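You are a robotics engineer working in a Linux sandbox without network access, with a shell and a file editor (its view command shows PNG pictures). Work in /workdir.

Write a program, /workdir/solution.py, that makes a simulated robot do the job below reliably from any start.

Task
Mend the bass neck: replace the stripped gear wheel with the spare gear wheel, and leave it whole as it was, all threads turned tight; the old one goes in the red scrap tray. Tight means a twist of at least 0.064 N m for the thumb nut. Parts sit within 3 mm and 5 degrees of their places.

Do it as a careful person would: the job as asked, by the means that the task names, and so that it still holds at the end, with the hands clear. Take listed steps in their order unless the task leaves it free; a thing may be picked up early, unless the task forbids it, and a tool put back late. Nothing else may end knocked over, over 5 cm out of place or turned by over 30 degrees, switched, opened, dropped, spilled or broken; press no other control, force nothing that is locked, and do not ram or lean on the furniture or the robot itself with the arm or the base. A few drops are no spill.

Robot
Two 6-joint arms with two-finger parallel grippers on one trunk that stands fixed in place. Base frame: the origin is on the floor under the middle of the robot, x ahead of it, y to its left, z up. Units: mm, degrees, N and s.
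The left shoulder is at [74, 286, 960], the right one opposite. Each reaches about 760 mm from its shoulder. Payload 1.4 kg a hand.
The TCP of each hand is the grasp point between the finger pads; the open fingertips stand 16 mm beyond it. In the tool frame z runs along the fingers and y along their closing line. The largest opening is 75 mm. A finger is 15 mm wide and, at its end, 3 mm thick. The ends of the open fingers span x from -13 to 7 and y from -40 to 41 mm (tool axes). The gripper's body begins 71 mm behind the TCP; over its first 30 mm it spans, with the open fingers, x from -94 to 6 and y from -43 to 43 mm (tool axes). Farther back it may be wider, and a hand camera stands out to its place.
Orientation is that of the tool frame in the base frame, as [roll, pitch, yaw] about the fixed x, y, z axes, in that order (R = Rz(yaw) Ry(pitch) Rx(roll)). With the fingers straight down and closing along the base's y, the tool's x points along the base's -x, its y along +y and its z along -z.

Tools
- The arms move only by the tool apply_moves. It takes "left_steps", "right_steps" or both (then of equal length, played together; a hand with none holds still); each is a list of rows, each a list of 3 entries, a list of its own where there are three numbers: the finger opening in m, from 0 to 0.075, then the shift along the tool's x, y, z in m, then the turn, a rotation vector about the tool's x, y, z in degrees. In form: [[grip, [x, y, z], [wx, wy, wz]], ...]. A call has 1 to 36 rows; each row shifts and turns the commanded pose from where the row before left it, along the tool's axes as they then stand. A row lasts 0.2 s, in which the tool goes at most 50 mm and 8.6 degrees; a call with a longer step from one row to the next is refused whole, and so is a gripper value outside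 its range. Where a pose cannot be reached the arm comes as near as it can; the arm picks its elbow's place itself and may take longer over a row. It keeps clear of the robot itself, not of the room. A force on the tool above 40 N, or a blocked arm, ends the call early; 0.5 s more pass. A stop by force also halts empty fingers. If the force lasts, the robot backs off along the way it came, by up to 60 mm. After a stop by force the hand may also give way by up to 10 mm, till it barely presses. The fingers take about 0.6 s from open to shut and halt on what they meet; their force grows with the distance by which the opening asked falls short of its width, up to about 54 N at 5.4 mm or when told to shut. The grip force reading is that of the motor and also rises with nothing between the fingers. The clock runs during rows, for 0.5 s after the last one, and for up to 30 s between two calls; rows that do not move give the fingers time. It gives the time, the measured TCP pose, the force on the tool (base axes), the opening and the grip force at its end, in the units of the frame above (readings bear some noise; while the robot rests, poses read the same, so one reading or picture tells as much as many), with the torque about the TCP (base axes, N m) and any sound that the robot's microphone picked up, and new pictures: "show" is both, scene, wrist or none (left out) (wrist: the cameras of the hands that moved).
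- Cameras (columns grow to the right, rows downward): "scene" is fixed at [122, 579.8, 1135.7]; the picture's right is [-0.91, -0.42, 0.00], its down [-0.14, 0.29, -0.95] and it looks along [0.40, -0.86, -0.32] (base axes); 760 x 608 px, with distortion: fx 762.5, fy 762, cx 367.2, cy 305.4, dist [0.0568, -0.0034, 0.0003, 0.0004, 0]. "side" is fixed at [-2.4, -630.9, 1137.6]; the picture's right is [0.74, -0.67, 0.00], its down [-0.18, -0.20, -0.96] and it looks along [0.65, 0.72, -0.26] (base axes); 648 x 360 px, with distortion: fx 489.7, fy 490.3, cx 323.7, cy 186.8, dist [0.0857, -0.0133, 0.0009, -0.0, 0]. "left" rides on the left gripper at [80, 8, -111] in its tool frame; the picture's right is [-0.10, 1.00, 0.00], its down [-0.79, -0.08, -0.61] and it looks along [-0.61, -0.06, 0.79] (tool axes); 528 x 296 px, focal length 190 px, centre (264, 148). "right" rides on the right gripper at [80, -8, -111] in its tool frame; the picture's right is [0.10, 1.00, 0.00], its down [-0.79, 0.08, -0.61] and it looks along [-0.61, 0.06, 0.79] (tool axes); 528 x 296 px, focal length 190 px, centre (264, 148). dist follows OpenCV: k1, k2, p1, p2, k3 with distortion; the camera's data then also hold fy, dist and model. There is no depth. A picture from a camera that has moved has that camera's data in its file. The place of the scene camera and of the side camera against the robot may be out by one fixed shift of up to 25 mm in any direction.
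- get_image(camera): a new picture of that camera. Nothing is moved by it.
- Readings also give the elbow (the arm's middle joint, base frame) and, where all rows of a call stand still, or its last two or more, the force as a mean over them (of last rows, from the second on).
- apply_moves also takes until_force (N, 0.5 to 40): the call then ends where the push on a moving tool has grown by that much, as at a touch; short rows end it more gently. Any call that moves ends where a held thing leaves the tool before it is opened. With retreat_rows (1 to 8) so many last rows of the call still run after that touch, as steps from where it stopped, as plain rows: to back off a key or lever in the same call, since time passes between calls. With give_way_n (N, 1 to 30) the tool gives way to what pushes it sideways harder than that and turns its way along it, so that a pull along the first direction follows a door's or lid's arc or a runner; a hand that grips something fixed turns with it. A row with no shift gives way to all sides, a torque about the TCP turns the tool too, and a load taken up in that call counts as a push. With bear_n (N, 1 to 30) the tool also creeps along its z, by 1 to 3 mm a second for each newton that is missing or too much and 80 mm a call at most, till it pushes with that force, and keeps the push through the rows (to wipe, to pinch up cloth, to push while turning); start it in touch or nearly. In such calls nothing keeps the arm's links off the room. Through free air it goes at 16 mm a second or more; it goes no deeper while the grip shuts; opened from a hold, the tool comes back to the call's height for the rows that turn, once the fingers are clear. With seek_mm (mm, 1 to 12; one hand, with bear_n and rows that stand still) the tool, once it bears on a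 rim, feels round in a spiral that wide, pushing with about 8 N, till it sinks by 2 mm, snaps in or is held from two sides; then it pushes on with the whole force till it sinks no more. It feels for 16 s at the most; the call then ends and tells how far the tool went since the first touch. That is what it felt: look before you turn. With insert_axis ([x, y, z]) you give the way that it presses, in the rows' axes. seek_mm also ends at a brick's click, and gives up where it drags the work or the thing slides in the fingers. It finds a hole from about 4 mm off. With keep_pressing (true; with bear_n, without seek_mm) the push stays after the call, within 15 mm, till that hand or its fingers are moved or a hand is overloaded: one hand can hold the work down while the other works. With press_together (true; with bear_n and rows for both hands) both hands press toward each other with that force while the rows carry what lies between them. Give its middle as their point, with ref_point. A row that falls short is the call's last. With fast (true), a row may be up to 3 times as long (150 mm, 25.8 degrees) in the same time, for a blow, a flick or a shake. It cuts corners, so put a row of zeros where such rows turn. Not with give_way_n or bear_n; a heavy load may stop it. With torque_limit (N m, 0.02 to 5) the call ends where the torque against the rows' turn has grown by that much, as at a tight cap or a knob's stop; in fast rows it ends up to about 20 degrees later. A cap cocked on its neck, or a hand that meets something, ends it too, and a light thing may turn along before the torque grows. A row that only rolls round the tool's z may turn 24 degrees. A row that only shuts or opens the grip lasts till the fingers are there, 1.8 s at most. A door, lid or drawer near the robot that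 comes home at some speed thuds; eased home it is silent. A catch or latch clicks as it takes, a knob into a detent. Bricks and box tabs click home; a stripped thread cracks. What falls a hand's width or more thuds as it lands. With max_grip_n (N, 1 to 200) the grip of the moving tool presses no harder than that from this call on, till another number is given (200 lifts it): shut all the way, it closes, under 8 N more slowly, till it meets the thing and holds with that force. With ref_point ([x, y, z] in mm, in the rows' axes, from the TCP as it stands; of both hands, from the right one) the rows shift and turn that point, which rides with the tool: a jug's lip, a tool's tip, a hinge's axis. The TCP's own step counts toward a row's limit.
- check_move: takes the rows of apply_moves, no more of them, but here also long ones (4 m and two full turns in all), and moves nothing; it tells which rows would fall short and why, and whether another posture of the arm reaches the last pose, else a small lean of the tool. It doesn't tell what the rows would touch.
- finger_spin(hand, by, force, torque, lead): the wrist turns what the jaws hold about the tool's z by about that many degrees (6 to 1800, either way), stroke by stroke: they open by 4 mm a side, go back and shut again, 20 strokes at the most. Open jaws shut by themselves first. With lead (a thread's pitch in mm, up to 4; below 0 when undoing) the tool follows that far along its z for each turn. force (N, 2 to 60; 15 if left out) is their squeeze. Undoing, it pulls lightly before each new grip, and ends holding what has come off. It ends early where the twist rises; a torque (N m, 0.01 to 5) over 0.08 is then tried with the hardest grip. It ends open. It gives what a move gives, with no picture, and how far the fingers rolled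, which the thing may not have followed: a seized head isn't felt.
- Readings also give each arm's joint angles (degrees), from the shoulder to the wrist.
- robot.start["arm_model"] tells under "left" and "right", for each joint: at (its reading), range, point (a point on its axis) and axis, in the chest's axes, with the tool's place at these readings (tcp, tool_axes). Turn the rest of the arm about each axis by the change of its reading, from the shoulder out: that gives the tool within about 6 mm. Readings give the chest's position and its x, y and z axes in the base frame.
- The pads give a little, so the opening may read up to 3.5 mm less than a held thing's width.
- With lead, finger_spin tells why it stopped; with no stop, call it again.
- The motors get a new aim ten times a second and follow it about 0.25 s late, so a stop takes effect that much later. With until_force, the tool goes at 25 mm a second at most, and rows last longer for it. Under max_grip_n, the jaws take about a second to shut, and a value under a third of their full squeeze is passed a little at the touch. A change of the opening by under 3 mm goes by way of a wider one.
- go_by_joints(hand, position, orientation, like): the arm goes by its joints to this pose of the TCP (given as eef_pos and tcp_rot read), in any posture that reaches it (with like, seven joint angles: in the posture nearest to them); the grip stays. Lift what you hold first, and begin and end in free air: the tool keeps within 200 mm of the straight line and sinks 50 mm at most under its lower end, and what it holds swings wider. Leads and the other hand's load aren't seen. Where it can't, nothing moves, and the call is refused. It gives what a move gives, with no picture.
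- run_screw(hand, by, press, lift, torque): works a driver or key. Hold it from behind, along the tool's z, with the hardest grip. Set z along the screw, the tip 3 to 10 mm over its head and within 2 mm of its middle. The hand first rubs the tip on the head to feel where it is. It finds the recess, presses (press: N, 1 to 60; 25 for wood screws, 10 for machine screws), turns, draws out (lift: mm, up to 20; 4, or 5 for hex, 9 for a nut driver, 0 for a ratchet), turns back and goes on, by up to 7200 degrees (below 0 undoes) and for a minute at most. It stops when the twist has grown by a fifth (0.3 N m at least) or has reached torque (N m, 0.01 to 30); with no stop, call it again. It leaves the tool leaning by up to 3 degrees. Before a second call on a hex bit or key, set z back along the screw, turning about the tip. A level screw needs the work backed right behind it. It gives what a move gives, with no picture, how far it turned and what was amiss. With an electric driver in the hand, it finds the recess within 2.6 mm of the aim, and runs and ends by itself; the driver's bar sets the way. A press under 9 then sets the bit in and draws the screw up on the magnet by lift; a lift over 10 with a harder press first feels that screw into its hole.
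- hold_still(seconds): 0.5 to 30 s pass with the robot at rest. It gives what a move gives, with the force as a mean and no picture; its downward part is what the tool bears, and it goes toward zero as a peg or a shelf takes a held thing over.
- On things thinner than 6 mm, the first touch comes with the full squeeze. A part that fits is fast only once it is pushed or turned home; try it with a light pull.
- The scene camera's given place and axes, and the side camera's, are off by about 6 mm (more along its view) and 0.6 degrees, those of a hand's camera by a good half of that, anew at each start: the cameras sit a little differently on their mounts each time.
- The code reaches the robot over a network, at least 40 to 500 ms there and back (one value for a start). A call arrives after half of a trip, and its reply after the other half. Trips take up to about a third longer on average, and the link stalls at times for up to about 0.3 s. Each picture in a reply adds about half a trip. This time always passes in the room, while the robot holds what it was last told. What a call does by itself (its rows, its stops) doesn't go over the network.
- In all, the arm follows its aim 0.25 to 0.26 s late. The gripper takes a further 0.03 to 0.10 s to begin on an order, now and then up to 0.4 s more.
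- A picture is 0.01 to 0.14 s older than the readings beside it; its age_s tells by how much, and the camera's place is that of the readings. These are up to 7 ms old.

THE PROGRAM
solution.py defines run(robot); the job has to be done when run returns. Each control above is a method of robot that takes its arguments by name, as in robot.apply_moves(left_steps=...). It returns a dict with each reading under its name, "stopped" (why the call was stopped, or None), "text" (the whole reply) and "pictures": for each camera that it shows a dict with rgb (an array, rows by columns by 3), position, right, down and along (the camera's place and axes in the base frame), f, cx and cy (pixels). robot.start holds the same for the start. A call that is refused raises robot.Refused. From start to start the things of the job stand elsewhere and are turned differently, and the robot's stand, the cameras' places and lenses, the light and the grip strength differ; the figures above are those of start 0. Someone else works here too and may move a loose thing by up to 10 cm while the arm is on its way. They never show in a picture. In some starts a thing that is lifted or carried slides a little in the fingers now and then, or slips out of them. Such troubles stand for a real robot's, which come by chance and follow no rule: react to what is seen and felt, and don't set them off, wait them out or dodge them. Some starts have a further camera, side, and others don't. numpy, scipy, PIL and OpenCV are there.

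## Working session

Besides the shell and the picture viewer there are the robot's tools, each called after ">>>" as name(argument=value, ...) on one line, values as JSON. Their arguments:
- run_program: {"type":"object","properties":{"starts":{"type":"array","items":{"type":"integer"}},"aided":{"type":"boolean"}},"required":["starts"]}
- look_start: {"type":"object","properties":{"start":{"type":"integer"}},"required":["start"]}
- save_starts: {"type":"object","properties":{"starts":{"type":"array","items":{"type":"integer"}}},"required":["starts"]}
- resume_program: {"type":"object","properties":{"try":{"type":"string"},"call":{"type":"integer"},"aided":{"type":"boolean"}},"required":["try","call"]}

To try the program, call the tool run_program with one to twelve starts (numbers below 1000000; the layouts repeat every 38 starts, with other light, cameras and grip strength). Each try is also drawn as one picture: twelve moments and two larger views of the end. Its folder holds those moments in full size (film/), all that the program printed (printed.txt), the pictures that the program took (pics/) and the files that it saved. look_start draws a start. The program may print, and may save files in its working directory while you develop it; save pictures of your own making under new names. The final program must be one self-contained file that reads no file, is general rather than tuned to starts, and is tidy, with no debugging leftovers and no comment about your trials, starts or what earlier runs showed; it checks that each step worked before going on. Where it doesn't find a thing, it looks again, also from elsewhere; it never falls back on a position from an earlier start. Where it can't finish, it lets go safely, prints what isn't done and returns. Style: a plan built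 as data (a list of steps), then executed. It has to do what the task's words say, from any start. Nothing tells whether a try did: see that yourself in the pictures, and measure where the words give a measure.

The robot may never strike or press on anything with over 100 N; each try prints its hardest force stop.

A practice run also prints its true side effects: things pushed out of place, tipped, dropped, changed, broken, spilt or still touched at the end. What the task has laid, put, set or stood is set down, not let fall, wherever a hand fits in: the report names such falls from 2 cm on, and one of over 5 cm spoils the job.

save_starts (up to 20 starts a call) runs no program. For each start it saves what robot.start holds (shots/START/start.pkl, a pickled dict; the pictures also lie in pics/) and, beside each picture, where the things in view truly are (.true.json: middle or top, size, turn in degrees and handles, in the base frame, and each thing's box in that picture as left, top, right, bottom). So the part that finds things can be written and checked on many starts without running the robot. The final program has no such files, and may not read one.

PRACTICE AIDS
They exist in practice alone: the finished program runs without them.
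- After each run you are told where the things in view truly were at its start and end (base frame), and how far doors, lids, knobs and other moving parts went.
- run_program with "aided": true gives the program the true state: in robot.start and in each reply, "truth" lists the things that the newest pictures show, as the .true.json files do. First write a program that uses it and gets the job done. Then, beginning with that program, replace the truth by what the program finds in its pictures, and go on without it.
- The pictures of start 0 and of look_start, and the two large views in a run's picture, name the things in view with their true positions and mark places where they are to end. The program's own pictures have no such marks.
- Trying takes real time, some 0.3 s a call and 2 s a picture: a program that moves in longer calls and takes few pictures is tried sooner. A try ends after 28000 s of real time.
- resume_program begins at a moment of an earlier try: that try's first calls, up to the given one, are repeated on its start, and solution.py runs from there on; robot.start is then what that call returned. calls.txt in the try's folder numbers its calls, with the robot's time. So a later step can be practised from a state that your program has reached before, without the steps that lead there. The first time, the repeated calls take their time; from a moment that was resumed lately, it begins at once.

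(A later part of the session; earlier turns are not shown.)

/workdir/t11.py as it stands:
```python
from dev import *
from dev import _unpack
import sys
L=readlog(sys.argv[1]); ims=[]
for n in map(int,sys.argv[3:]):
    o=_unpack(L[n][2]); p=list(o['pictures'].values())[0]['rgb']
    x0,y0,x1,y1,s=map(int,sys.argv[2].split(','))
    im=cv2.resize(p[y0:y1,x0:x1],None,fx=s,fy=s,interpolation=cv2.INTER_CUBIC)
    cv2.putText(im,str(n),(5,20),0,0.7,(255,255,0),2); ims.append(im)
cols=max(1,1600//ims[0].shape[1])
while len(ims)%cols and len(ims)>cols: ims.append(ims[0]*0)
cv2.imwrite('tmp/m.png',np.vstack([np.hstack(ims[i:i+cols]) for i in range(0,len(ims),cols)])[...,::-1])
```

```bash
cd /workdir && sed -n 1,330p src/e_job.py
```

```text
# ---------------------------------------------------------------- getting about

# Where the hands look over the bench from: x, y, z, heading and lean (degrees).
LOOKOUTS = {"right": [(380, -110, 930, 30, 0), (400, -40, 920, 100, 0), (420, -160, 920, -40, 0),
                      (300, 0, 920, 45, 0), (450, -100, 920, 25, 15), (330, -280, 920, -20, 0)],
            "left": [(450, 130, 920, -95, 0), (400, 60, 920, -35, 0), (420, 80, 920, 45, 0),
                     (560, 80, 900, -25, 25), (300, 150, 920, -30, 0)]}
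LEANS = (0, 10, 20, 30, 35, 40, 45, 50, 55)
TOUCH_DRIFT = 2.0       # the soft arm's fingertips slide forward by so much as they come down on something
MOST_RISK = 40          # so many points of the hand's hull, at most, may pass through unseen space
Way = namedtuple("Way", "cost risk arm place rot")
PARKING = {"right": (240, -280, 1000, 0, 5), "left": (240, 300, 1000, 0, 5)}


def pose_from(row):
    return np.array(row[:3], float), pointing(row[3] * DEG, row[4] * DEG)


class Bench:
    """The two arms, what they know of the bench, and how they move loose parts about on it."""

    def __init__(self, robot):
        self.left, self.right = Arm(robot, "left"), Arm(robot, "right")
        self.head = self.tray = None
        self.space = Space()
        self.places = {}        # where each loose part was last seen, or lost
        self.attempt = 0
        self.dice = np.random.default_rng(1)

    def on_table(self, point):
        return at_height(point, self.head.table)

    def safe_height(self, arm, rot):
        """The height of the TCP at which the whole hand clears the headstock."""
        return self.head.middle[2] + 24 - (arm.hull(50) @ rot[2]).min()

    def aloft(self, arm, place, rot, extra=0.0):
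        """The pose nearest to this one that the arm reaches with the whole hand above the headstock."""
        out = turn([0, 0, arm.bearing(place)])
        for back, tilt in ((0, 0), (0, 4), (15, 0), (0, 9), (30, 4), (0, 15), (60, 4), (60, 15)):
            spot, axes = place - back * out[:, 0], turn(-tilt * DEG * out[:, 1]) @ rot
            if self.head:
                spot[2] = max(spot[2], self.safe_height(arm, axes) + extra)
            if arm.room_at(spot, axes) > 2 * DEG:
                return spot, axes
        raise OutOfReach(f"the {arm.side} arm can't reach {np.round(place)}")

    def rise(self, arm):
        """Go straight up until the hand truly is higher than the headstock."""
        for _ in range(3):
            place, rot = arm.pose()
            if not self.head or place[2] > self.safe_height(arm, rot) - 6:
                return
            place, rot = self.aloft(arm, place, rot, 5.0)
            arm.go(place, rot, step=12.0)
            if arm.pose()[0][2] < place[2] - 11:
                arm.aim = arm.joints
        raise Trouble(f"the {arm.side} hand doesn't get clear of the work")

    def park(self, arm):
        if not arm.parked:
            self.rise(arm)
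            arm.go(*self.aloft(arm, *pose_from(PARKING[arm.side])), step=40.0, arch=25.0)
            arm.parked = True

    def travel(self, arm, place, rot, grip=None):
        """Go to a pose, or over it if it is low, with the other arm out of the way; and look."""
        place, rot = self.aloft(arm, place, rot)
        self.park(self.left if arm is self.right else self.right)
        arm.parked = False
        self.rise(arm)
        arm.settle(place, rot, grip=grip, arch=25.0, show="wrist")
        if arm.opening > 74 and len(arm.mount.shots) < 6:
            arm.mount.learn(arm.reply["pictures"][arm.side], arm.opening)
        if self.head:
            self.head.sight(arm)
        view = arm.view()
        if arm.sighted:
            self.space.add(view)
        return view

    def reach(self, arm, place, rot, tolerance, **options):
        """Bring the tool to a pose in free air, as exactly as the nuts in the picture tell it."""
        for _ in range(6):
            arm.settle(place, rot, show="wrist", **options)
            self.head.sight(arm)
            if (np.abs(arm.tips() - place - TIP * rot[:, 2]) < tolerance).all():
                return

    def risk(self, points, wanted=None):
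        """For each point, how likely it is to be inside something."""
        height = points[..., 2] - self.head.middle[2]
        clear = self.space.free(points)
        clear |= (height > 10) & (np.linalg.norm((points - self.head.middle)[..., :2], axis=-1) < 150)
        clear |= (height > 35) & (np.linalg.norm(points[..., :2], axis=-1) < 520)
        if self.tray:
            clear = np.where(self.tray.covers(points), self.tray.clears(points), clear)
        for part, place in self.places.items():
            if part is not wanted:
                clear &= np.linalg.norm(points - place, axis=-1) > part.radius + 7
        return ~clear * np.where(height > 25, 0.1, 1.0)

    def ways_to(self, arm, point, opening, wanted=None, leans=LEANS):
        """Ways to bring the fingertips down on a point, the cheapest first."""
        poses = []
        for lean in np.array(leans) * DEG:
            for roll in np.arange(-105, 106, 10) * DEG:
                heading = arm.bearing(point) + roll
                rot, forward = pointing(heading, lean), turn([0, 0, heading])[:, 0]
                place = point - rot @ [6.0, 0.0, TIP] - forward * 5.5 * max(0.0, 1 - lean / (45 * DEG))
                room = arm.room_at(place - 10 * UP, rot)
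                room = min(room, arm.room_at(place + 40 * UP, rot)) if room > 4 * DEG else room
                if room > 4 * DEG:
                    poses.append((lean / (10 * DEG) + abs(roll) + max(0.0, 3.5 - room / (5 * DEG)), place, rot))
            if poses and lean >= poses[0][0] * 10 * DEG + 20 * DEG:
                break
        margins = np.array([(x, y, z) for x, y in ((6, 0), (-6, 0), (0, 6), (0, -6)) for z in (2, 25, 50)])
        ways = []
        for cost, place, rot in poses:
            risk = self.risk(place + (arm.hull(opening) @ rot.T)[:, None] + margins, wanted).sum()
            ways.append(Way(cost + risk + self.dice.normal() * 0.5 * self.attempt, risk, arm, place, rot))
        return sorted(ways, key=lambda way: way.cost)

    def vantage(self, arm, points, roll):
        """A pose from which the hand's camera sees these points well."""
        middle, shot, choices = points.mean(0), arm.hand_view(), []
        out = turn([0, 0, arm.bearing(middle)])
        for lean, back, side in itertools.product((0, 15, 30), range(-40, 201, 20), (-50, 0, 50)):
            rot = pointing(arm.bearing(middle) + roll, lean * DEG)
            place = at_height(middle + out @ [-back, side, 0], self.safe_height(arm, rot) + 25)
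            view = shot.posed(place + rot @ shot.place, rot @ shot.axes)
            seen = view.sees(view.project(points)).mean()
            choices.append((seen - length(view.place - middle) / 1000 - lean / 300, place, rot))
        for _, place, rot in sorted(choices, key=lambda choice: -choice[0]):
            if arm.room_at(place, rot) > 4 * DEG and self.risk(place + arm.hull(75) @ rot.T).sum() < 1.5:
                return place, rot
        raise OutOfReach(f"the {arm.side} hand has no view of {np.round(middle)}")

    def close_views(self, arm, points, rolls=(0, 70, -70)):
        """Views of these points from several sides."""
        for roll in rolls:
            with suppress(OutOfReach):
                yield self.travel(arm, *self.vantage(arm, points, roll * DEG), grip=None if arm.load else 75)

    def wide_views(self, arm):
        """Views of the whole bench."""
        for row in LOOKOUTS[arm.side]:
            with suppress(OutOfReach):
                yield self.travel(arm, *pose_from(row), grip=None if arm.load else 75)

    def views_of(self, points, arms):
        """Ever more views: first of these points, if there are any, then of the whole bench."""
        for arm in arms if points is not None else []:
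            yield from self.close_views(arm, points)
        for arm in arms:
            yield from self.wide_views(arm)

    def nearest_first(self, point):
        return sorted((self.right, self.left), key=lambda arm: length(point - arm.chain.points[0]))

    def locate(self, part):
        """Look for a loose part, and note where it lies."""
        last = self.places.get(part)
        middle = self.on_table(self.head.middle) if last is None else last
        for view in self.views_of(None if last is None else last + 50 * circle(12), self.nearest_first(middle)):
            place = find_part(view, part, middle, 300)
            if place is not None:
                self.places[part] = place
                return
        raise Lost(f"the {part.name} is nowhere to be seen")

    def locate_tray(self, arms):
        for view in self.views_of(self.tray and self.tray.corners, arms):
            tray = Tray.find(view, self.on_table(self.head.middle))
            if tray:
                self.tray = tray
                return view
        raise Trouble("the red tray is nowhere to be seen")

    # -- loose parts

    def pick(self, part, way):
        """Pick a part off the mat, with the fingertips down at the mat. Tells whether that worked."""
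        arm, rot, offset, opening = way.arm, way.rot, way.place - self.places[part], 2 * part.radius + 18
        seen = find_part(self.travel(arm, way.place, rot, opening), part, self.places[part], 140)
        if seen is None:
            self.locate(part)
            return False
        moved, self.places[part] = length(seen - self.places[part]), seen
        if moved > 12:
            return False
        arm.settle(seen + offset + 25 * UP, rot, step=15.0, show="wrist")
        steep = unit(arm.view().place - seen)[2] > 0.6
        if steep:
            seen = find_part(arm.view(), part, seen, 20)
            if seen is None or length(seen - self.places[part]) > 8:
                return False
        goal = seen + offset - 7 * UP + TOUCH_DRIFT * at_height(rot[:, 0], 0)
        for again in range(4):
            if again:
                arm.tremble(goal + 15 * UP, rot)
            arm.tremble(goal, rot, show="wrist")
            seen = find_part(arm.view(), part, at_height(seen, arm.lowest()), 20) if steep else None
            miss = np.zeros(3) if seen is None else at_height(seen + offset - arm.pose()[0], 0)
            if (np.abs(miss @ rot[:, :2]) < (2.2, 4.5)).all():
                break
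            goal = goal + miss
        arm.close()
        if not arm.holds(part):
            arm.open(opening)
            return False
        arm.load = Load(part, at_height(self.places.pop(part) if seen is None else seen, arm.lowest()), arm.pose())
        self.places.pop(part, None)
        return True

    def best_way(self, part, arm, leans):
        """The best way to a loose part: with this hand and these leans, or else with any; and whether it is the former."""
        point, opening = self.places[part], 2 * part.radius + 18
        choices = [(way.cost, way, True) for way in self.ways_to(arm, point, opening, part, leans)[:1]]
        if not choices or choices[0][0] > 8:
            choices += [(way.cost + 6, way, False)
                        for helper in (self.right, self.left) for way in self.ways_to(helper, point, opening, part)[:1]]
        if not choices:
            raise Trouble(f"no hand reaches the {part.name}")
        return min(choices, key=lambda choice: choice[0])[1:]

    def look_round(self, part, arm, leans):
        """Look at a part from more sides, until there is a clear way to it."""
        place = self.places[part]
        for view in self.views_of(place + 50 * circle(12), self.nearest_first(place)[:1]):
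            seen = find_part(view, part, place, 140) if length(view.place - place) < 300 else None
            self.places[part] = self.places[part] if seen is None else seen
            if self.best_way(part, arm, leans)[0].risk < 4:
                return

    def take(self, part, arm, leans):
        """Get a loose part into this hand; where it can't reach, any hand first brings the part nearer."""
        looked = None
        for _ in range(7):
            if part not in self.places:
                self.locate(part)
            way, direct = self.best_way(part, arm, leans)
            if way.risk > 4 and (looked is None or length(looked - self.places[part]) > 20):
                self.look_round(part, arm, leans)
                looked, (way, direct) = self.places[part], self.best_way(part, arm, leans)
            if way.risk > MOST_RISK:
                raise Trouble(f"no hand can get at the {part.name}")
            if self.pick(part, way):
                if direct:
                    return
                self.lay_aside(way.arm)
        raise Trouble(f"the {part.name} could not be picked up")

    def free_spots(self):
        """Clear places on the mat near the work, the best first."""
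        line = np.arange(-260, 261, 4.0)
        points = self.on_table(self.head.work) + np.stack(np.meshgrid(line, line, 1.0), -1)[:, :, 0]
        room = 4 * ndimage.distance_transform_edt(self.risk(points) == 0)
        score = np.minimum(room, 42) - 0.1 * np.linalg.norm(points - self.head.work, axis=-1)
        for arm, most in ((self.right, 460), (self.left, 500)):
            score[np.linalg.norm((points - arm.chain.points[0])[..., :2], axis=-1) > most] = -99
        while score.max() > -15:
            best = points[np.unravel_index(score.argmax(), score.shape)]
            score[np.linalg.norm(points - best, axis=-1) < 18] = -99
            yield self.on_table(best)

    def lower(self, arm, point, rot, press):
        """Set the load down on a point, let go and rise."""
        part, points = arm.load.part, np.vstack([arm.load.rims(), arm.hull(arm.opening)]) @ rot.T
        place = at_height(point - rot @ arm.load.bottom, point[2] - points[:, 2].min())
        arm.settle(place + 16 * UP, rot, step=15.0)
        arm.go(place - press * UP, rot, step=4.0)
        arm.open(2 * part.radius + 16)
        self.places[part] = self.on_table(point)
        self.rise(arm)

    def lay_aside(self, arm):
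        """Lay the load on a clear spot of the mat that both hands can reach."""
        part, choices = arm.load.part, []
        opening = 2 * part.radius + 18
        for rank, spot in enumerate(itertools.islice(self.free_spots(), 8)):
            again = self.ways_to(self.right, spot, opening, leans=(0,))
            for way in self.ways_to(arm, spot, opening) if again else []:
                tilt = np.arccos(min(1.0, (way.rot @ arm.load.axes)[2, 2]))
                if tilt < 35 * DEG and way.risk < MOST_RISK:
                    choices.append((way.cost + again[0].cost + tilt / (8 * DEG) + 0.7 * rank, spot, way.place, way.rot))
            if choices and min(choice[0] for choice in choices) < 0.7 * rank + 1.5:
                break
        taken = []
        for _, spot, place, rot in sorted(choices, key=lambda choice: choice[0]):
            if any(length(spot - other) < 1 for other in taken):
                continue
            view = self.travel(arm, place, rot)
            mat, valid, points = view.from_above(mat_mask(view), spot, 24)
            if (valid & (mat < 0.5) & (np.linalg.norm(points - spot, axis=-1) < 24)).sum() < 60:
                self.lower(arm, spot, rot, 5.0)
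                return
            taken.append(spot)
        raise Trouble(f"there is no room on the mat for the {part.name}")

    def recover(self):
        """After a trouble: note what was lost, lay down what is held, and get the hands off the work."""
        for arm in (self.right, self.left):
            if arm.load and not arm.holds(arm.load.part):
                self.places[arm.load.part] = self.on_table(arm.tips())
                arm.open(30)
            if not arm.load and arm.grip == 0:
                arm.open(min(75.0, arm.opening + 14))
            self.rise(arm)
            if arm.load:
                self.lay_aside(arm)


# ---------------------------------------------------------------- the repair

class Repair(Bench):
    """The steps of the job. Each checks its result, raises Trouble if that is wrong, and may be repeated."""

    def __init__(self, robot):
        super().__init__(robot)
        self.strokes = 0        # half turns by which the nut is undone
        self.idle_twists = []   # what the wrist's own friction reads as

    def tcp_at(self, depth):
        """The place of the upright TCP over the stud with the fingertips so far below the top of the stack."""
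        return self.head.work + (TIP - depth) * UP

    def stroke_ends(self):
```

```bash
cd /workdir && sed -n 331,642p src/e_job.py
```

```text
        bearing = self.right.bearing(self.head.work)
        return bearing - 90 * DEG, bearing + 90 * DEG

    def grip_axes(self, part):
        """Gear wheels are gripped across the neck, clear of the worm; the washer along it, in full view."""
        if part is NUT:
            return pointing(self.stroke_ends()[1])
        bearing = self.right.bearing(self.head.work)
        heading = self.head.heading + (90 * DEG if part is WASHER else 0.0)
        return pointing(bearing + (heading - bearing + 90 * DEG) % np.pi - 90 * DEG)

    def find_head(self):
        arm, views = self.right, []
        for count, view in enumerate(self.wide_views(arm)):
            if not self.head:
                self.head = Head.find(view, arm.camera_doubt(view)[1])
                if not self.head or not self.head.sight(arm):
                    self.head = None
                    continue
            views.append(arm.view())
            if count >= 2:
                break
        if not self.head:
            raise Trouble("the headstock is nowhere to be seen")
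        self.head.pick_stripped(views + list(self.close_views(arm, self.head.rings(), (85, 0, -85))))

    def find_the_rest(self):
        list(self.close_views(self.left, self.head.rings(), (-60, 0, 60)))
        next(self.wide_views(self.left), None)
        if not self.left.sighted:
            raise Trouble("the left hand's camera doesn't find the tuners")
        middle = self.on_table(self.head.middle)
        to_spare = to_tray = np.inf
        for view, _ in self.space.views:
            tray, place = Tray.find(view, middle), find_part(view, SPARE, middle, 300)
            if tray and length(view.place - tray.middle) < to_tray:
                to_tray, self.tray = length(view.place - tray.middle), tray
            if place is not None and length(view.place - place) < to_spare:
                to_spare, self.places[SPARE] = length(view.place - place), place
        if not self.tray:
            self.locate_tray([self.left, self.right])
        if SPARE not in self.places:
            self.locate(SPARE)

    def follow_neck(self):
        """Find the headstock anew, in case that someone has moved it."""
        for view in self.wide_views(self.right):
            found = Head.find(view, self.right.camera_doubt(view)[1])
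            if found:
                self.head.move(view.on_plane(view.project(found.middle), self.head.middle[2]), found.heading)
                self.space = Space()
                for arm in (self.right, self.left):
                    arm.mistrust()
                list(self.close_views(self.right, self.head.rings(), (85, 0, -85)))
                return

    def over_stud(self, rot, opening=None):
        arm = self.right
        self.travel(arm, self.tcp_at(0), rot, opening)
        self.reach(arm, self.tcp_at(-8), rot, 2.5)
        if not self.head.sight(arm):
            self.follow_neck()
            raise Trouble("the tuners are not where they were")

    def grip_nut(self, heading, force):
        arm, depth = self.right, NUT.seat - 1 - min(0.5 * self.strokes, 6.0)
        self.reach(arm, self.tcp_at(depth), pointing(heading), np.array([2.0, 2.0, 1.5]))
        arm.close(force)
        if not arm.holds(NUT):
            raise Trouble("the thumb nut is not between the fingers")
        return depth

    def nut_is_loose(self, heading):
        """Pull lightly at the nut, and once more if it follows; if it stays, ease off again."""
        arm = self.right
        start = at_height(arm.pose(arm.aim)[0], arm.pose()[0][2])
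        for pull in (10.0, 16.0):
            arm.tremble(start + pull * UP, pointing(heading))
            if arm.pose()[0][2] < start[2] + pull - 6:
                arm.go(start, pointing(heading))
                return False
        return True

    def unscrew(self):
        arm, (first, last) = self.right, self.stroke_ends()
        self.over_stud(pointing(first), 34)
        self.head.marks = self.head.others
        for _ in range(24):
            depth = self.grip_nut(first, 30)
            arm.swing(self.tcp_at(depth), (first, last), rise=2.0)
            self.strokes += 1
            bottom, pose = self.head.work - (NUT.seat - min(0.5 * self.strokes, 7.0)) * UP, arm.pose()
            if self.nut_is_loose(last):
                arm.load = Load(NUT, bottom, pose)
                arm.close()
                return
            arm.open(34)
            arm.swing(self.tcp_at(depth - 2), (last, first))
        raise Trouble("the thumb nut doesn't come off")

    def lift_off(self, part):
        arm, rot, opening = self.right, self.grip_axes(part), 2 * part.radius + 12
        self.over_stud(rot, opening)
        depth = part.seat - 1.5
        for _ in range(3):
            self.reach(arm, self.tcp_at(depth), rot, np.array([1.5, 1.5, 0.9]))
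            arm.close()
            if arm.holds(part):
                arm.load = Load(part, self.head.work - part.seat * UP, arm.pose())
                arm.go(self.tcp_at(-14), rot, step=4.0)
                return
            depth += -1.0 if arm.opening > 2 * part.radius else 1.0
            arm.open(opening)
        raise Trouble(f"the {part.name} is not on the stud")

    def take_off(self, part):
        """Take a part off the stud and lay it on the mat."""
        if part in self.places and (self.attempt % 2 == 0 or length((self.places[part] - self.head.work)[:2]) > 15):
            with suppress(Lost):
                return self.locate(part)
        self.unscrew() if part is NUT else self.lift_off(part)
        self.places.pop(part, None)
        self.lay_aside(self.right)
        self.check_laid(self.right, part)

    def check_laid(self, arm, part):
        place = find_part(arm.view(), part, self.places[part], 40)
        if place is None:
            raise Trouble(f"the {part.name} is not where it was laid")
        self.places[part] = place

    def in_tray(self, arm):
        return self.tray.holds(self.locate_tray([arm]), OLD)

    def scrap(self):
        """Lay the stripped gear wheel in the red tray."""
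        if self.attempt and self.in_tray(self.left):
            return
        ways = self.ways_to(self.left, self.tray.floor, 40) + self.ways_to(self.right, self.tray.floor, 40)
        if not ways:
            raise Trouble("the red tray is out of reach")
        way = min(ways, key=lambda way: way.cost)
        arm, lean = way.arm, np.arccos(-way.rot[2, 2]) / DEG
        self.take(OLD, arm, [choice for choice in LEANS if lean - 38 < choice < max(lean - 10, 31)])
        for _ in range(3):
            self.locate_tray([arm])
            ways = [way for way in self.ways_to(arm, self.tray.floor, 40) if (way.rot @ arm.load.axes)[2, 2] > 0.6]
            if not ways or ways[0].risk > MOST_RISK:
                raise Trouble("the red tray is out of this hand's reach")
            view = self.travel(arm, ways[0].place, ways[0].rot)
            if self.tray.still_there(view):
                self.lower(arm, self.tray.floor, ways[0].rot, 2.0)
                break
        if arm.load or not self.in_tray(arm):
            raise Trouble("the stripped gear wheel is not in the tray")
        del self.places[OLD]

    def weigh_up(self):
        """Measure, against the mat, how the load sits in the fingers. Tells whether it sits well."""
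        arm, load = self.right, self.right.load
        up = load.part.height * load.axes[:, 2]
        top, share = fit_part(arm.hand_view(), load.part, load.bottom + up, (3.0, 0.4, 0.01), load.axes)
        load.bottom = top - up
        return share > 0.45 and abs(load.bottom[0]) < 4.5

    def set_on_stud(self, part, rot):
        """Set the load on the stud's end and feel for its hole, with a light push.

        Gives the TCP's place with the load on the stud's end, and whether it has sunk deeper.
        """
        arm = self.right
        level = self.head.work - UP - rot @ arm.load.bottom
        self.reach(arm, level + 9 * UP, rot, np.array([1.2, 1.2, 3.0]))
        goal = level - 6 * UP
        for radius in (0.0, 0.0, 0.0) if part is NUT else (0.0, 1.5, 2.5, 2.5, 3.5, 3.5):
            arm.tremble(goal, rot, radius, show="wrist")
            self.head.sight(arm)
            miss = level - arm.pose()[0]
            if miss[2] > 3 or (part is NUT and length(miss[:2]) < 1.2):
                break
            goal = goal + 0.8 * at_height(miss, 0)
        return level, miss[2] > 3

    def slide_on(self, part):
        arm, rot = self.right, self.grip_axes(part)
        self.over_stud(rot)
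        for _ in range(2):
            level, sunk = self.set_on_stud(part, rot)
            if sunk:
                seated = at_height(arm.pose()[0], level[2] + 1 - part.seat)
                arm.tremble(seated - 4 * UP, rot)
                if arm.pose()[0][2] < seated[2] + 3:
                    arm.open(2 * part.radius + 14)
                    return
            arm.go(level + 16 * UP, rot, step=4.0)
        raise Trouble(f"the {part.name} doesn't go onto the stud")

    def start_thread(self):
        arm, (first, last) = self.right, self.stroke_ends()
        self.over_stud(pointing(last))
        for _ in range(3):
            level, _ = self.set_on_stud(NUT, pointing(last))
            depth = self.head.work[2] + TIP - level[2]
            arm.swing(self.tcp_at(depth + 6), (last, first), round_point=arm.load.bottom)
            if not self.nut_is_loose(first):
                arm.open(34)
                self.strokes = max(self.strokes - 1, 10)
                return
            arm.swing(self.tcp_at(-15), (first, last))
        raise Trouble("the thumb nut doesn't take the thread")

    def put_on(self, part):
        """Fetch a part from the mat and put it on the stud."""
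        arm = self.right
        if not (self.attempt and part not in self.places):
            self.take(part, arm, (0,))
            place, rot = arm.pose()
            arm.go(place + 45 * UP, rot, step=10.0, show="wrist")
            if not self.weigh_up():
                raise Trouble(f"the {part.name} sits badly in the fingers")
            self.start_thread() if part is NUT else self.slide_on(part)
        if part is not NUT:
            self.over_stud(self.grip_axes(WASHER), 40)
            if not self.head.shows(arm.view(), part):
                self.places[part] = self.on_table(self.head.work)
                raise Trouble(f"the {part.name} is not on the stud")

    def nut_is_tight(self):
        """With the hardest grip, turn on in small steps until the twist is well over what is asked."""
        arm, heading = self.right, self.right.bearing(self.head.work) + 30 * DEG
        depth = self.grip_nut(heading, 200)
        idle = np.clip(np.median(self.idle_twists or [0.0]), 0.04, 0.3)
        for _ in range(20):
            arm.swing(self.tcp_at(depth), (heading, heading - 2.5 * DEG))
            heading -= 2.5 * DEG
            if arm.twist - idle > FIRM_TWIST:
                print(f"the thumb nut bears a twist of {arm.twist - idle:.2f} N m")
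                break
        tight = arm.twist - idle > FIRM_TWIST
        arm.open(34)
        return tight

    def tighten(self):
        arm, (first, last) = self.right, self.stroke_ends()
        if arm.tips()[2] > self.head.work[2] + 5:
            self.over_stud(pointing(last), 34)
        for _ in range(24):
            arm.swing(self.tcp_at(1), (heading_of(arm.pose()[1]), last))
            depth, home = self.grip_nut(last, 15), False
            try:
                arm.swing(self.tcp_at(depth), (last, first), rise=-0.5, torque_limit=0.1)
                self.idle_twists.append(arm.twist)
                self.strokes = max(self.strokes - 1, 0)
            except Stopped:
                home = True
            arm.open(34)
            if (home or self.strokes < 1) and self.nut_is_tight():
                return
        raise Trouble("the thumb nut doesn't get tight")

    def inspect(self):
        """The mended tuner has to stand as high as the others, on a brass wheel."""
        arm = self.right
        self.over_stud(self.grip_axes(WASHER), 60)
        higher = self.head.stands_higher(arm.view())
        if abs(higher) > 2.5:
            raise Trouble(f"the thumb nut stands {higher:.1f} mm higher than the others")

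    def withdraw(self):
        self.recover()
        for arm in (self.right, self.left):
            self.park(arm)


FIRM_TWIST = 0.18       # N m; the task asks for 0.064
ATTEMPTS = 5
PLAN = [
    ("find the tuner with the stripped gear wheel", Repair.find_head),
    ("find the spare gear wheel and the red tray", Repair.find_the_rest),
    ("take off the thumb nut", Repair.take_off, NUT),
    ("take off the washer", Repair.take_off, WASHER),
    ("take off the stripped gear wheel", Repair.take_off, OLD),
    ("lay the stripped gear wheel in the red tray", Repair.scrap),
    ("put on the spare gear wheel", Repair.put_on, SPARE),
    ("put on the washer", Repair.put_on, WASHER),
    ("start the thumb nut", Repair.put_on, NUT),
    ("tighten the thumb nut", Repair.tighten),
    ("inspect the tuner", Repair.inspect),
]


def carry_out(job, title, step, *arguments):
    """Try a step until it has worked. Tells whether it did."""
    for job.attempt in range(ATTEMPTS):
        try:
            if job.attempt:
                job.recover()
            step(job, *arguments)
            print("done:", title)
            return True
        except Exception as trouble:
            print(f"trying to {title}: {trouble}")
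    return False


def run(robot):
    job = Repair(robot)
    for number, step in enumerate(PLAN):
        if not carry_out(job, *step):
            print("NOT DONE:", "; ".join(title for title, *_ in PLAN[number:]))
            break
    carry_out(job, "take the hands away", Repair.withdraw)
```

```bash
cd /workdir && cat stub.py devrun.py dev.py tr.sh jj.py t21.py t22.py t23.py t18.py exp8.py; ls runs
```

```text
import sys; sys.path.insert(0,'/workdir')
from devrun import *
def run(robot): main(robot)
"""development wrapper: records calls, logs the estimate beside the truth"""
from dev import *
import traceback,time
G={}
load(G)
def main(robot,run=None,n=10**9,patch=None):
    rec=Rec(robot,run,n) if run else Rec(robot)
    f=open('trace.txt' if robot else '/workdir/tmp/trace.txt','w')
    Arm=G['Arm']; read=Arm.read; jobs=[]
    init=G['Repair'].__init__
    def init2(s,r): jobs.append(s); init(s,r)
    G['Repair'].__init__=init2
    def read2(s,reply):
        read(s,reply)
        st=[x.name for x in traceback.extract_stack() if x.filename.startswith('/workdir/src')][2:-1]
        j=jobs[-1]; H=getattr(j,'head',None); ref=H.work if H is not None and H.stripped is not None else np.zeros(3)
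        p,M=s.pose(); sd=s.side
        f.write('#%d t%.0f %s %s tip %s h%.0f l%.0f op %.1f gf %.0f F %s Tz %.2f %s\n'%(rec.n,reply['clock'],sd[0],'>'.join(st),s.tips()-ref,G['heading_of'](M)/G['DEG'],np.degrees(np.arccos(min(1,-M[2,2]))),s.opening,reply[sd+'_gripper_force'],np.array(reply[sd+'_contact_force']),s.twist,extra(reply)[:200] if rec.n else ''));f.flush()
    Arm.read=read2
    def pr(*a):
        t=' '.join(map(str,a))
        import sys
        e=sys.exc_info()[1]
        if e is not None and not isinstance(e,G['Trouble']): t+='\n'+traceback.format_exc()[-700:]
        f.write('== '+t+'\n'); f.flush()
        if not t.startswith('done:'): print('#%d'%rec.n,t)
    G['print']=pr
    G['note']=lambda *a:(f.write('   '+' '.join(map(str,a))+'\n'),f.flush())
    if patch: patch(G,rec,jobs)
    t0=time.time()
    try: G['run'](rec)
    except EndOfLog: print('end of log',rec.n)
    return jobs[-1]
import glob,pickle,os,numpy as np
np.set_printoptions(precision=2,suppress=True,linewidth=200,formatter={'float':lambda x:'%.2f'%x})
def load(g):
    for f in sorted(glob.glob('/workdir/src/*.py')): exec(compile(open(f).read(),f,'exec'),g)
def extra(o): return ' | '.join(l for l in o['text'].split('\n') if l and not l.startswith(('left_','right_','chest','clock','right joints','left joints')))
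def tru(o,name,near=None):
    T=[t for t in o.get('truth',[]) if t['name']==name]
    if near is not None: T=sorted(T,key=lambda t:np.linalg.norm(np.array(t['centre'])-near))[:1]
    return [(t['centre'],t['tilt'],t['yaw']) for t in T]
def t6(R):
    tcp,_,A,P=R.chain.links(R.joints)
    return float(A[5]@(np.array(R.reply[R.side+'_torque'])+np.cross(tcp-P[5],R.force)/1000))
import cv2,copy
def _pack(o):
    o=dict(o)
    for k in('scene','left','right','side'): o.pop(k,None)
    o['pictures']={c:dict(p,rgb=cv2.imencode('.png',p['rgb'])[1]) for c,p in o.get('pictures',{}).items()}
    return o
def _unpack(o):
    o=dict(o); o['pictures']={c:dict(p,rgb=cv2.imdecode(p['rgb'],1)) for c,p in o['pictures'].items()}
    return o
def readlog(run):
    out=[]
    with open(f'/workdir/runs/{run}/log.pkl','rb') as f:
        while True:
            try: out.append(pickle.load(f))
            except EOFError: return out
class EndOfLog(BaseException): pass
class _Refused(Exception): pass
class Rec:
    """records calls; replays the first n calls of an earlier run"""
    def __init__(s,robot,run=None,n=10**9):
        s.robot=robot; s.old=readlog(run)[:n+1] if run else []; s.n=0
        s.Refused=robot.Refused if robot else _Refused
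        s.f=open('log.pkl','wb') if robot else None
        e=s.old[0] if s.old else ('start',{},_pack(robot.start))
        s.start=_unpack(e[2]); s.put(e); s.last=s.start; s.truth=s.start.get('truth')
    def put(s,e):
        if s.f: pickle.dump(e,s.f); s.f.flush()
    @property
    def live(s): return s.n>=len(s.old)
    def __getattr__(s,name):
        if name.startswith('_'): raise AttributeError(name)
        def call(**kw):
            s.n+=1
            if s.n<len(s.old):
                e=s.old[s.n]
                if e[0]!=name: print('REPLAY MISMATCH',s.n,e[0],name); raise EndOfLog
                o=_unpack(e[2])
            elif s.robot is None: raise EndOfLog
            else: o=getattr(s.robot,name)(**kw); e=(name,kw,_pack(o))
            s.put(e); s.last=o; s.truth=o.get('truth',s.truth); return o
        return call
#!/bin/bash
# tr.sh run from to
awk -v a=$2 -v b=$3 '/^#/{n=substr($1,2)+0} n>=a&&n<=b' runs/$1/trace.txt | sed -E 's/carry_out>//; s/>settle>go>play/>S/; s/>settle>go/>S/; s/>go>play/>G/; s/>play//; s/([0-9]\.[0-9])[0-9]( |\])/\1\2/g; s/take_off>//; s/put_on>//; s/ gf [0-9]+//' | cut -c1-${4:-170}
# joint angles, text and rows of calls: jj.py RUN n...
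from dev import *
import sys; G={}; load(G); globals().update({k:v for k,v in G.items() if k[0]!='_'})
import t14
L=readlog(sys.argv[1])
for n in map(int,sys.argv[2:]):
    name,kw,o=L[n]; side='left' if 'left_steps' in kw else 'right'
    print(n,name,side,len(kw.get(side+'_steps',[])),'rows q',np.array(o[side+'_joint angles'])[Chain.JOINTS],'tcp',o[side+'_eef_pos'],'F',o[side+'_contact_force'],extra(o)[:400])
m=L[0][2]['arm_model']['left']; print(np.array(m['range'])[Chain.JOINTS].tolist())
# reach check over all layouts
from dev import *
import json,sys; G={}; load(G); globals().update({k:v for k,v in G.items() if k[0]!='_'})
class R: pass
rng=np.random.default_rng(int(sys.argv[1]))
for n in range(38):
    r=R(); r.start=pickle.load(open(f'shots/{n}/start.pkl','rb')); T={}
    for f in glob.glob(f'shots/{n}/pics/*.true.json'):
        for t in json.load(open(f))['things']: T.setdefault(t['name'],t)
    G['Mount'].learn=lambda *a:None
    j=Repair(r); g=np.array(T['stripped gear wheel']['centre']); j.head=Head(g+[46,-8,17],135*DEG)
    j.risk=lambda p,w=None:np.zeros(p.shape[:-1])
    for a in (j.left,j.right): a.error[:6]=rng.normal(size=6)*np.array([1.5,1,1.5,2,2,2])*DEG
    out='%2d'%n
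    for nm,key in(('red scrap tray','top'),('spare gear wheel','centre')):
        if nm not in T: out+=' no '+nm; continue
        p=np.array(T[nm][key]); p[2]=744 if key=='top' else 740
        out+=' | %s'%p[:2].astype(int)
        for a in (j.left,j.right):
            w=j.ways_to(a,p,40)
            if not w: out+=' %s:none'%a.side[0]; continue
            w=w[0]
            try: q,ax=j.aloft(a,w.place,w.rot,5.0); al='%d/%d'%(length((q-w.place)[:2]),length(turn_vector(ax.T@w.rot))/DEG+.5)
            except OutOfReach: al='NOALOFT'
            out+=' %s:l%d c%.1f %s'%(a.side[0],np.arccos(-w.rot[2,2])/DEG+.5,w.cost,al)
    print(out)
# planned path of call n (replay): t22.py RUN n
import sys; from devrun import *
def patch(G,rec,jobs):
    A=G['Arm']; play=A.play; G['print']=lambda *a:None
    def p2(s,path,*a,**k):
        if rec.n+1==int(sys.argv[2]):
            for q in [s.aim]+list(path)[:int(sys.argv[3])]:
                p,M=s.pose(q); print(np.degrees(q),p+16*M[:,2]-jobs[-1].head.work)
        return play(s,path,*a,**k)
    A.play=p2
main(None,sys.argv[1],int(sys.argv[2]),patch=patch)
# ways at call n (replay): t23.py RUN n
import sys; from devrun import *
def patch(G,rec,jobs):
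    B=G['Bench']; w=B.ways_to; G['print']=lambda *a:None
    def w2(s,arm,point,opening,wanted=None,leans=G['LEANS']):
        r=w(s,arm,point,opening,wanted,leans)
        if rec.n==int(sys.argv[2]):
            print(arm.side,point-s.head.work,leans); best={}
            for x in r: best.setdefault(int(np.arccos(-x.rot[2,2])/G['DEG']+.5),x)
            for l,x in best.items():
                pts=x.place+(arm.hull(opening)@x.rot.T)[:,None]+np.array([(a,b,z) for a,b in((6,0),(-6,0),(0,6),(0,-6)) for z in(2,25,50)])
                print('  l',l,'h%d'%(G['heading_of'](x.rot)/G['DEG']),'cost %.1f risk %.1f'%(x.cost,x.risk),s.risk(pts,wanted).sum(1).round().astype(int).tolist())
        return r
    B.ways_to=w2
main(None,sys.argv[1],int(sys.argv[2]),patch=patch)
# events: where the job's things were, whenever they change place or tilt
from dev import *
import sys
for run in sys.argv[1:]:
    L=readlog(run); T={}
    for l in open(f'runs/{run}/trace.txt'):
        if l[0]=='#': T[int(l.split()[0][1:])]='>'.join(l.split()[3].split('>')[1:4])
    print(run); last={}; fixed=None
    for n,e in enumerate(L):
        if not e[2].get('pictures'): continue
        tr=e[2].get('truth',[]); brass=[np.array(t['centre']) for t in tr if t['name']=='brass gear wheel']
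        if fixed is None or len(brass)==3: fixed=brass
        for t in tr:
            c=np.array(t.get('centre',t.get('top'))); nm=t['name']
            if nm in('thumb nut','nylon thrust washer') and any(np.linalg.norm((c-f)[:2])<9 and c[2]>805 for f in fixed): continue
            if nm not in('thumb nut','nylon thrust washer','spare gear wheel','stripped gear wheel','red scrap tray'): continue
            tilt=t.get('tilt',0); held=c[2]>(826 if np.hypot(c[0]-420,c[1]+78)<40 else 765)
            o=last.get(nm)
            if o is not None and (np.linalg.norm(o[0]-c)>6 and not(held and o[2]) or abs(tilt-o[1])>4): print('  #%d %s: %s %s tilt %s'%(n,T.get(n,''),nm[-12:],c.astype(int),tilt))
            if o is None or np.linalg.norm(o[0]-c)>6 or abs(tilt-o[1])>4: last[nm]=(c,tilt,held)
import sys; sys.path.insert(0,'/workdir')
from devrun import *
def run(robot):
    class Done(BaseException): pass
    def patch(G,rec,jobs):
        G['print']=lambda *a:None; DEG=G['DEG']; A=G['Arm']; settle=A.settle
        def s2(a,place,rot,**k):
            if rec.n<145: return settle(a,place,rot,**k)
            for e,l in [(55,30),(45,30),(38,30),(33,30),(28,30),(24,30),(21,30),(28,30),(38,30),(38,50),(30,50),(24,50),(30,10),(24,10)]:
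                q=np.array([19,77-e/2,e,180-l-5-(77+e/2),88,0])*DEG
                q[1]+={30:0,50:6,10:-6}[l]*DEG; q[3]-={30:0,50:6,10:-6}[l]*DEG
                n=int(np.abs(q-a.aim).max()/(2*DEG))+1
                try: a.play([a.aim+(q-a.aim)*(i+1)/n for i in range(n)]+[q]*3,show='wrist')
                except G['Trouble'] as t: print(t)
                o=a.reply; p,R=a.chain.pose(a.joints); T=tru(o,'stripped gear wheel')
                print(e,l,'q',(a.joints/DEG)[1:4],'true-read',T and (T[0][0]-p-12*R[:,2]).round(),T and T[0][1],'F',o['left_contact_force'])
            raise Done
        A.settle=s2
    try: main(robot,'023_start97',145,patch)
    except Done: pass
003_start0
004_start0
005_start0
006_start1
007_start0
007_start2
008_start1
009_start1
010_start1
011_start1
012_start1
013_start1
014_start1
015_start11
015_start17
015_start19
015_start2
015_start21
015_start32
015_start33
015_start5
016_start1
017_start1
018_start3
019_start11
019_start17
019_start19
019_start33
020_start19
021_start19
022_start38
022_start40
022_start42
022_start43
022_start44
022_start45
022_start57
022_start71
023_start101
023_start104
023_start107
023_start108
023_start109
023_start78
023_start81
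023_start83
023_start85
023_start89
023_start95
023_start97
024_start101
025_start97
026_start83
026_start85
026_start97
```

```bash
cd /workdir && ./tr.sh 023_start83 148 166 190; python3 t23.py 023_start83 160 2>&1 | tail -30
```

```text
#148 t550 r lay_aside>lower>S tip [-135.0 129.0 -65.7] h29 l0 op 24.5 F [-0.5 -0.6 -0.9] Tz 0.0 stops so far: 1, the hardest at 40 N
#149 t552 r lay_aside>lower>go tip [-131.6 132.6 -80.0] h29 l0 op 24.5 F [-3.8 -3.3 3.1] Tz -0.0 stops so far: 1, the hardest at 40 N
#150 t554 r lay_aside>lower>open tip [-131.0 133.3 -81.4] h29 l0 op 41.6 F [0.7 0.1 -0.6] Tz -0.0 stops so far: 1, the hardest at 40 N
#151 t557 r lay_aside>lower>rise>go tip [-130.7 132.9 27.2] h29 l0 op 41.6 F [0.2 0.5 -0.8] Tz 0.0 stops so far: 1, the hardest at 40 N
== done: take off the stripped gear wheel
#153 t565 r scrap>take>pick>travel>park>go tip [-192.1 -187.7 168.0] h-0 l5 op 41.6 F [0.9 0.6 0.7] Tz -0.0 stops so far: 1, the hardest at 40 N
#154 t571 l scrap>take>pick>travel>S tip [-129.1 129.8 24.5] h-62 l20 op 43.0 F [-0.4 -0.4 -0.9] Tz -0.0 stops so far: 1, the hardest at 40 N
#155 t576 l scrap>take>pick>S tip [-129.3 128.9 -55.7] h-62 l20 op 43.0 F [-0.6 0.2 -0.7] Tz 0.0 stops so far: 1, the hardest at 40 N
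#156 t582 l scrap>take>pick>tremble tip [-129.9 126.5 -80.8] h-63 l20 op 43.0 F [-0.2 0.5 4.6] Tz -0.0 stops so far: 1, the hardest at 40 N
#157 t583 l scrap>take>pick>close tip [-130.2 125.6 -80.7] h-63 l20 op 24.5 F [0.5 0.5 5.1] Tz -0.0 stops so far: 1, the hardest at 40 N
#159 t587 l scrap>locate_tray>views_of>close_views>travel>rise>go tip [-130.1 125.9 28.2] h-63 l20 op 24.5 F [0.1 -0.4 -0.9] Tz -0.0 stops so far: 1, the hardest at 40 N
#160 t594 l scrap>locate_tray>views_of>close_views>travel>S tip [183.1 188.3 50.6] h-21 l30 op 24.5 F [0.4 -0.3 -0.1] Tz -0.0 stops so far: 1, the hardest at 40 N
== trying to lay the stripped gear wheel in the red tray: the red tray is out of this hand's reach
#161 t605 l recover>lay_aside>travel>S tip [-150.2 119.1 27.9] h-66 l20 op 24.5 F [-3.4 4.6 -0.9] Tz -0.0 stops so far: 1, the hardest at 40 N
#162 t610 l recover>lay_aside>lower>S tip [-149.6 120.3 -65.7] h-65 l20 op 24.5 F [0.3 -0.4 -0.9] Tz 0.0 stops so far: 1, the hardest at 40 N
#163 t612 l recover>lay_aside>lower>go tip [-150.4 119.7 -79.6] h-66 l20 op 24.5 F [0.2 0.6 4.6] Tz -0.0 stops so far: 1, the hardest at 40 N
#164 t613 l recover>lay_aside>lower>open tip [-149.6 119.2 -79.5] h-66 l21 op 40.5 F [0.7 -0.5 1.6] Tz 0.0 stops so far: 1, the hardest at 40 N
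#165 t616 l recover>lay_aside>lower>rise>go tip [-150.2 118.8 30.7] h-66 l21 op 40.5 F [0.0 -0.2 -0.9] Tz -0.0 stops so far: 1, the hardest at 40 N
  l 0 h30 cost 30.0 risk 28.0 [0, 0, 0, 0, 0, 0, 0, 0, 0, 0, 0, 0, 0, 4, 0, 4, 0, 0, 8, 8, 0, 0, 4, 0, 0, 0, 0, 0, 0]
  l 20 h30 cost 37.9 risk 34.2 [0, 0, 0, 0, 0, 0, 0, 0, 0, 0, 0, 0, 0, 2, 0, 3, 4, 0, 0, 4, 4, 0, 0, 0, 0, 4, 4, 4, 4]
right [-96.00 12.00 -82.00] (0,)
  l 0 h72 cost 2.7 risk 2.0 [0, 0, 0, 0, 0, 0, 0, 0, 0, 0, 0, 0, 0, 0, 0, 0, 2, 0, 0, 0, 0, 0, 0, 0, 0, 0, 0, 0, 0]
left [-96.00 12.00 -82.00] (0, 10, 20, 30, 35, 40, 45, 50, 55)
  l 40 h-99 cost 6.6 risk 2.6 [0, 0, 0, 0, 0, 0, 0, 0, 0, 0, 0, 0, 0, 0, 0, 0, 0, 0, 2, 0, 0, 0, 0, 0, 0, 0, 0, 0, 0]
  l 10 h50 cost 7.2 risk 2.8 [0, 0, 0, 0, 0, 0, 0, 0, 0, 0, 0, 0, 0, 0, 0, 1, 0, 0, 1, 0, 0, 0, 0, 0, 0, 0, 0, 0, 0]
  l 35 h-139 cost 10.6 risk 4.9 [0, 0, 0, 0, 0, 0, 1, 0, 0, 0, 0, 0, 0, 0, 0, 0, 0, 0, 0, 0, 0, 3, 0, 0, 0, 0, 0, 0, 0]
  l 0 h50 cost 13.5 risk 12.0 [0, 0, 0, 0, 0, 0, 0, 0, 0, 0, 0, 0, 0, 0, 0, 3, 2, 3, 3, 1, 0, 0, 0, 0, 0, 0, 0, 0, 0]
  l 30 h-69 cost 17.8 risk 15.2 [0, 0, 0, 0, 0, 0, 0, 0, 0, 0, 0, 0, 0, 0, 0, 3, 2, 4, 2, 3, 0, 0, 0, 0, 0, 0, 0, 0, 0]
  l 20 h40 cost 27.6 risk 23.2 [0, 0, 0, 0, 0, 0, 0, 0, 0, 0, 0, 0, 0, 0, 0, 0, 0, 1, 0, 0, 2, 3, 0, 0, 0, 4, 4, 4, 4]
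right [-132.00 132.00 -82.00] (0,)
  l 0 h78 cost -0.2 risk 0.0 [0, 0, 0, 0, 0, 0, 0, 0, 0, 0, 0, 0, 0, 0, 0, 0, 0, 0, 0, 0, 0, 0, 0, 0, 0, 0, 0, 0, 0]
left [-132.00 132.00 -82.00] (0, 10, 20, 30, 35, 40, 45, 50, 55)
  l 0 h-42 cost -0.1 risk 0.0 [0, 0, 0, 0, 0, 0, 0, 0, 0, 0, 0, 0, 0, 0, 0, 0, 0, 0, 0, 0, 0, 0, 0, 0, 0, 0, 0, 0, 0]
  l 10 h-72 cost 0.8 risk 0.0 [0, 0, 0, 0, 0, 0, 0, 0, 0, 0, 0, 0, 0, 0, 0, 0, 0, 0, 0, 0, 0, 0, 0, 0, 0, 0, 0, 0, 0]
  l 20 h-72 cost 2.0 risk 0.0 [0, 0, 0, 0, 0, 0, 0, 0, 0, 0, 0, 0, 0, 0, 0, 0, 0, 0, 0, 0, 0, 0, 0, 0, 0, 0, 0, 0, 0]
  l 30 h-72 cost 2.7 risk 0.1 [0, 0, 0, 0, 0, 0, 0, 0, 0, 0, 0, 0, 0, 0, 0, 0, 0, 0, 0, 0, 0, 0, 0, 0, 0, 0, 0, 0, 0]
  l 35 h-62 cost 4.4 risk 0.3 [0, 0, 0, 0, 0, 0, 0, 0, 0, 0, 0, 0, 0, 0, 0, 0, 0, 0, 0, 0, 0, 0, 0, 0, 0, 0, 0, 0, 0]
  l 40 h-72 cost 4.9 risk 1.0 [0, 0, 0, 0, 0, 0, 0, 0, 0, 0, 0, 0, 0, 0, 0, 0, 0, 0, 0, 0, 0, 0, 0, 0, 0, 0, 0, 1, 0]
right [-152.00 124.00 -82.00] (0,)
  l 0 h60 cost -0.9 risk 0.0 [0, 0, 0, 0, 0, 0, 0, 0, 0, 0, 0, 0, 0, 0, 0, 0, 0, 0, 0, 0, 0, 0, 0, 0, 0, 0, 0, 0, 0]
left [-152.00 124.00 -82.00] (0, 10, 20, 30, 35, 40, 45, 50, 55)
  l 0 h-55 cost -0.1 risk 0.2 [0, 0, 0, 0, 0, 0, 0, 0, 0, 0, 0, 0, 0, 0, 0, 0, 0, 0, 0, 0, 0, 0, 0, 0, 0, 0, 0, 0, 0]
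  l 10 h-45 cost 0.6 risk 0.0 [0, 0, 0, 0, 0, 0, 0, 0, 0, 0, 0, 0, 0, 0, 0, 0, 0, 0, 0, 0, 0, 0, 0, 0, 0, 0, 0, 0, 0]
  l 20 h-65 cost 1.7 risk 0.0 [0, 0, 0, 0, 0, 0, 0, 0, 0, 0, 0, 0, 0, 0, 0, 0, 0, 0, 0, 0, 0, 0, 0, 0, 0, 0, 0, 0, 0]
  l 30 h-75 cost 3.4 risk 0.1 [0, 0, 0, 0, 0, 0, 0, 0, 0, 0, 0, 0, 0, 0, 0, 0, 0, 0, 0, 0, 0, 0, 0, 0, 0, 0, 0, 0, 0]
  l 35 h-75 cost 4.3 risk 0.4 [0, 0, 0, 0, 0, 0, 0, 0, 0, 0, 0, 0, 0, 0, 0, 0, 0, 0, 0, 0, 0, 0, 0, 0, 0, 0, 0, 0, 0]
  l 40 h-75 cost 5.0 risk 0.0 [0, 0, 0, 0, 0, 0, 0, 0, 0, 0, 0, 0, 0, 0, 0, 0, 0, 0, 0, 0, 0, 0, 0, 0, 0, 0, 0, 0, 0]
end of log 161
```

```bash
cd /workdir && python3 t23.py 023_start83 160 2>&1 | head -10; python3 t23.py 023_start83 152 2>&1 | head -24; python3 t11.py 023_start83 0,0,528,296,2 160
```

```text
left [293.69 144.39 -78.00] (0, 10, 20, 30, 35, 40, 45, 50, 55)
right [-84.00 -4.00 -82.00] (0,)
  l 0 h109 cost 20.2 risk 18.8 [0, 0, 0, 0, 6, 0, 8, 0, 0, 0, 0, 0, 0, 0, 0, 0, 0, 0, 0, 0, 4, 0, 0, 0, 0, 0, 0, 0, 0]
left [-84.00 -4.00 -82.00] (0, 10, 20, 30, 35, 40, 45, 50, 55)
  l 40 h-79 cost 16.4 risk 11.3 [0, 0, 0, 1, 0, 3, 0, 0, 0, 0, 0, 0, 0, 0, 0, 2, 0, 2, 2, 0, 0, 0, 0, 0, 0, 0, 0, 0, 0]
  l 10 h40 cost 16.7 risk 14.8 [0, 0, 0, 0, 0, 0, 0, 0, 0, 0, 0, 0, 0, 2, 0, 1, 0, 0, 7, 4, 0, 0, 0, 0, 0, 0, 0, 0, 0]
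  l 35 h-119 cost 19.8 risk 15.6 [0, 0, 1, 0, 2, 0, 6, 0, 0, 0, 0, 0, 0, 0, 0, 0, 0, 0, 2, 0, 0, 4, 0, 0, 0, 0, 0, 0, 0]
  l 30 h-69 cost 24.8 risk 22.1 [0, 0, 0, 1, 0, 4, 0, 0, 0, 0, 0, 0, 0, 0, 0, 4, 2, 4, 4, 2, 0, 0, 0, 0, 0, 0, 0, 0, 0]
  l 0 h30 cost 30.0 risk 28.0 [0, 0, 0, 0, 0, 0, 0, 0, 0, 0, 0, 0, 0, 4, 0, 4, 0, 0, 8, 8, 0, 0, 4, 0, 0, 0, 0, 0, 0]
  l 20 h30 cost 37.9 risk 34.2 [0, 0, 0, 0, 0, 0, 0, 0, 0, 0, 0, 0, 0, 2, 0, 3, 4, 0, 0, 4, 4, 0, 0, 0, 0, 4, 4, 4, 4]
left [289.10 149.28 -78.00] (0, 10, 20, 30, 35, 40, 45, 50, 55)
  l 55 h-15 cost 13.0 risk 7.0 [0, 0, 0, 0, 0, 0, 0, 0, 0, 0, 0, 0, 1, 0, 2, 0, 4, 0, 0, 0, 0, 0, 0, 0, 0, 0, 0, 0, 0]
right [289.10 149.28 -78.00] (0, 10, 20, 30, 35, 40, 45, 50, 55)
left [-131.83 132.22 -82.00] [20, 30, 35, 40]
  l 20 h-62 cost 2.3 risk 0.0 [0, 0, 0, 0, 0, 0, 0, 0, 0, 0, 0, 0, 0, 0, 0, 0, 0, 0, 0, 0, 0, 0, 0, 0, 0, 0, 0, 0, 0]
  l 30 h-72 cost 3.5 risk 0.1 [0, 0, 0, 0, 0, 0, 0, 0, 0, 0, 0, 0, 0, 0, 0, 0, 0, 0, 0, 0, 0, 0, 0, 0, 0, 0, 0, 0, 0]
  l 35 h-72 cost 4.0 risk 0.1 [0, 0, 0, 0, 0, 0, 0, 0, 0, 0, 0, 0, 0, 0, 0, 0, 0, 0, 0, 0, 0, 0, 0, 0, 0, 0, 0, 0, 0]
  l 40 h-62 cost 5.3 risk 1.0 [0, 0, 0, 0, 0, 0, 0, 0, 0, 0, 0, 0, 0, 0, 0, 0, 0, 0, 0, 0, 0, 0, 0, 0, 0, 0, 0, 0, 1]
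end of log 153
```

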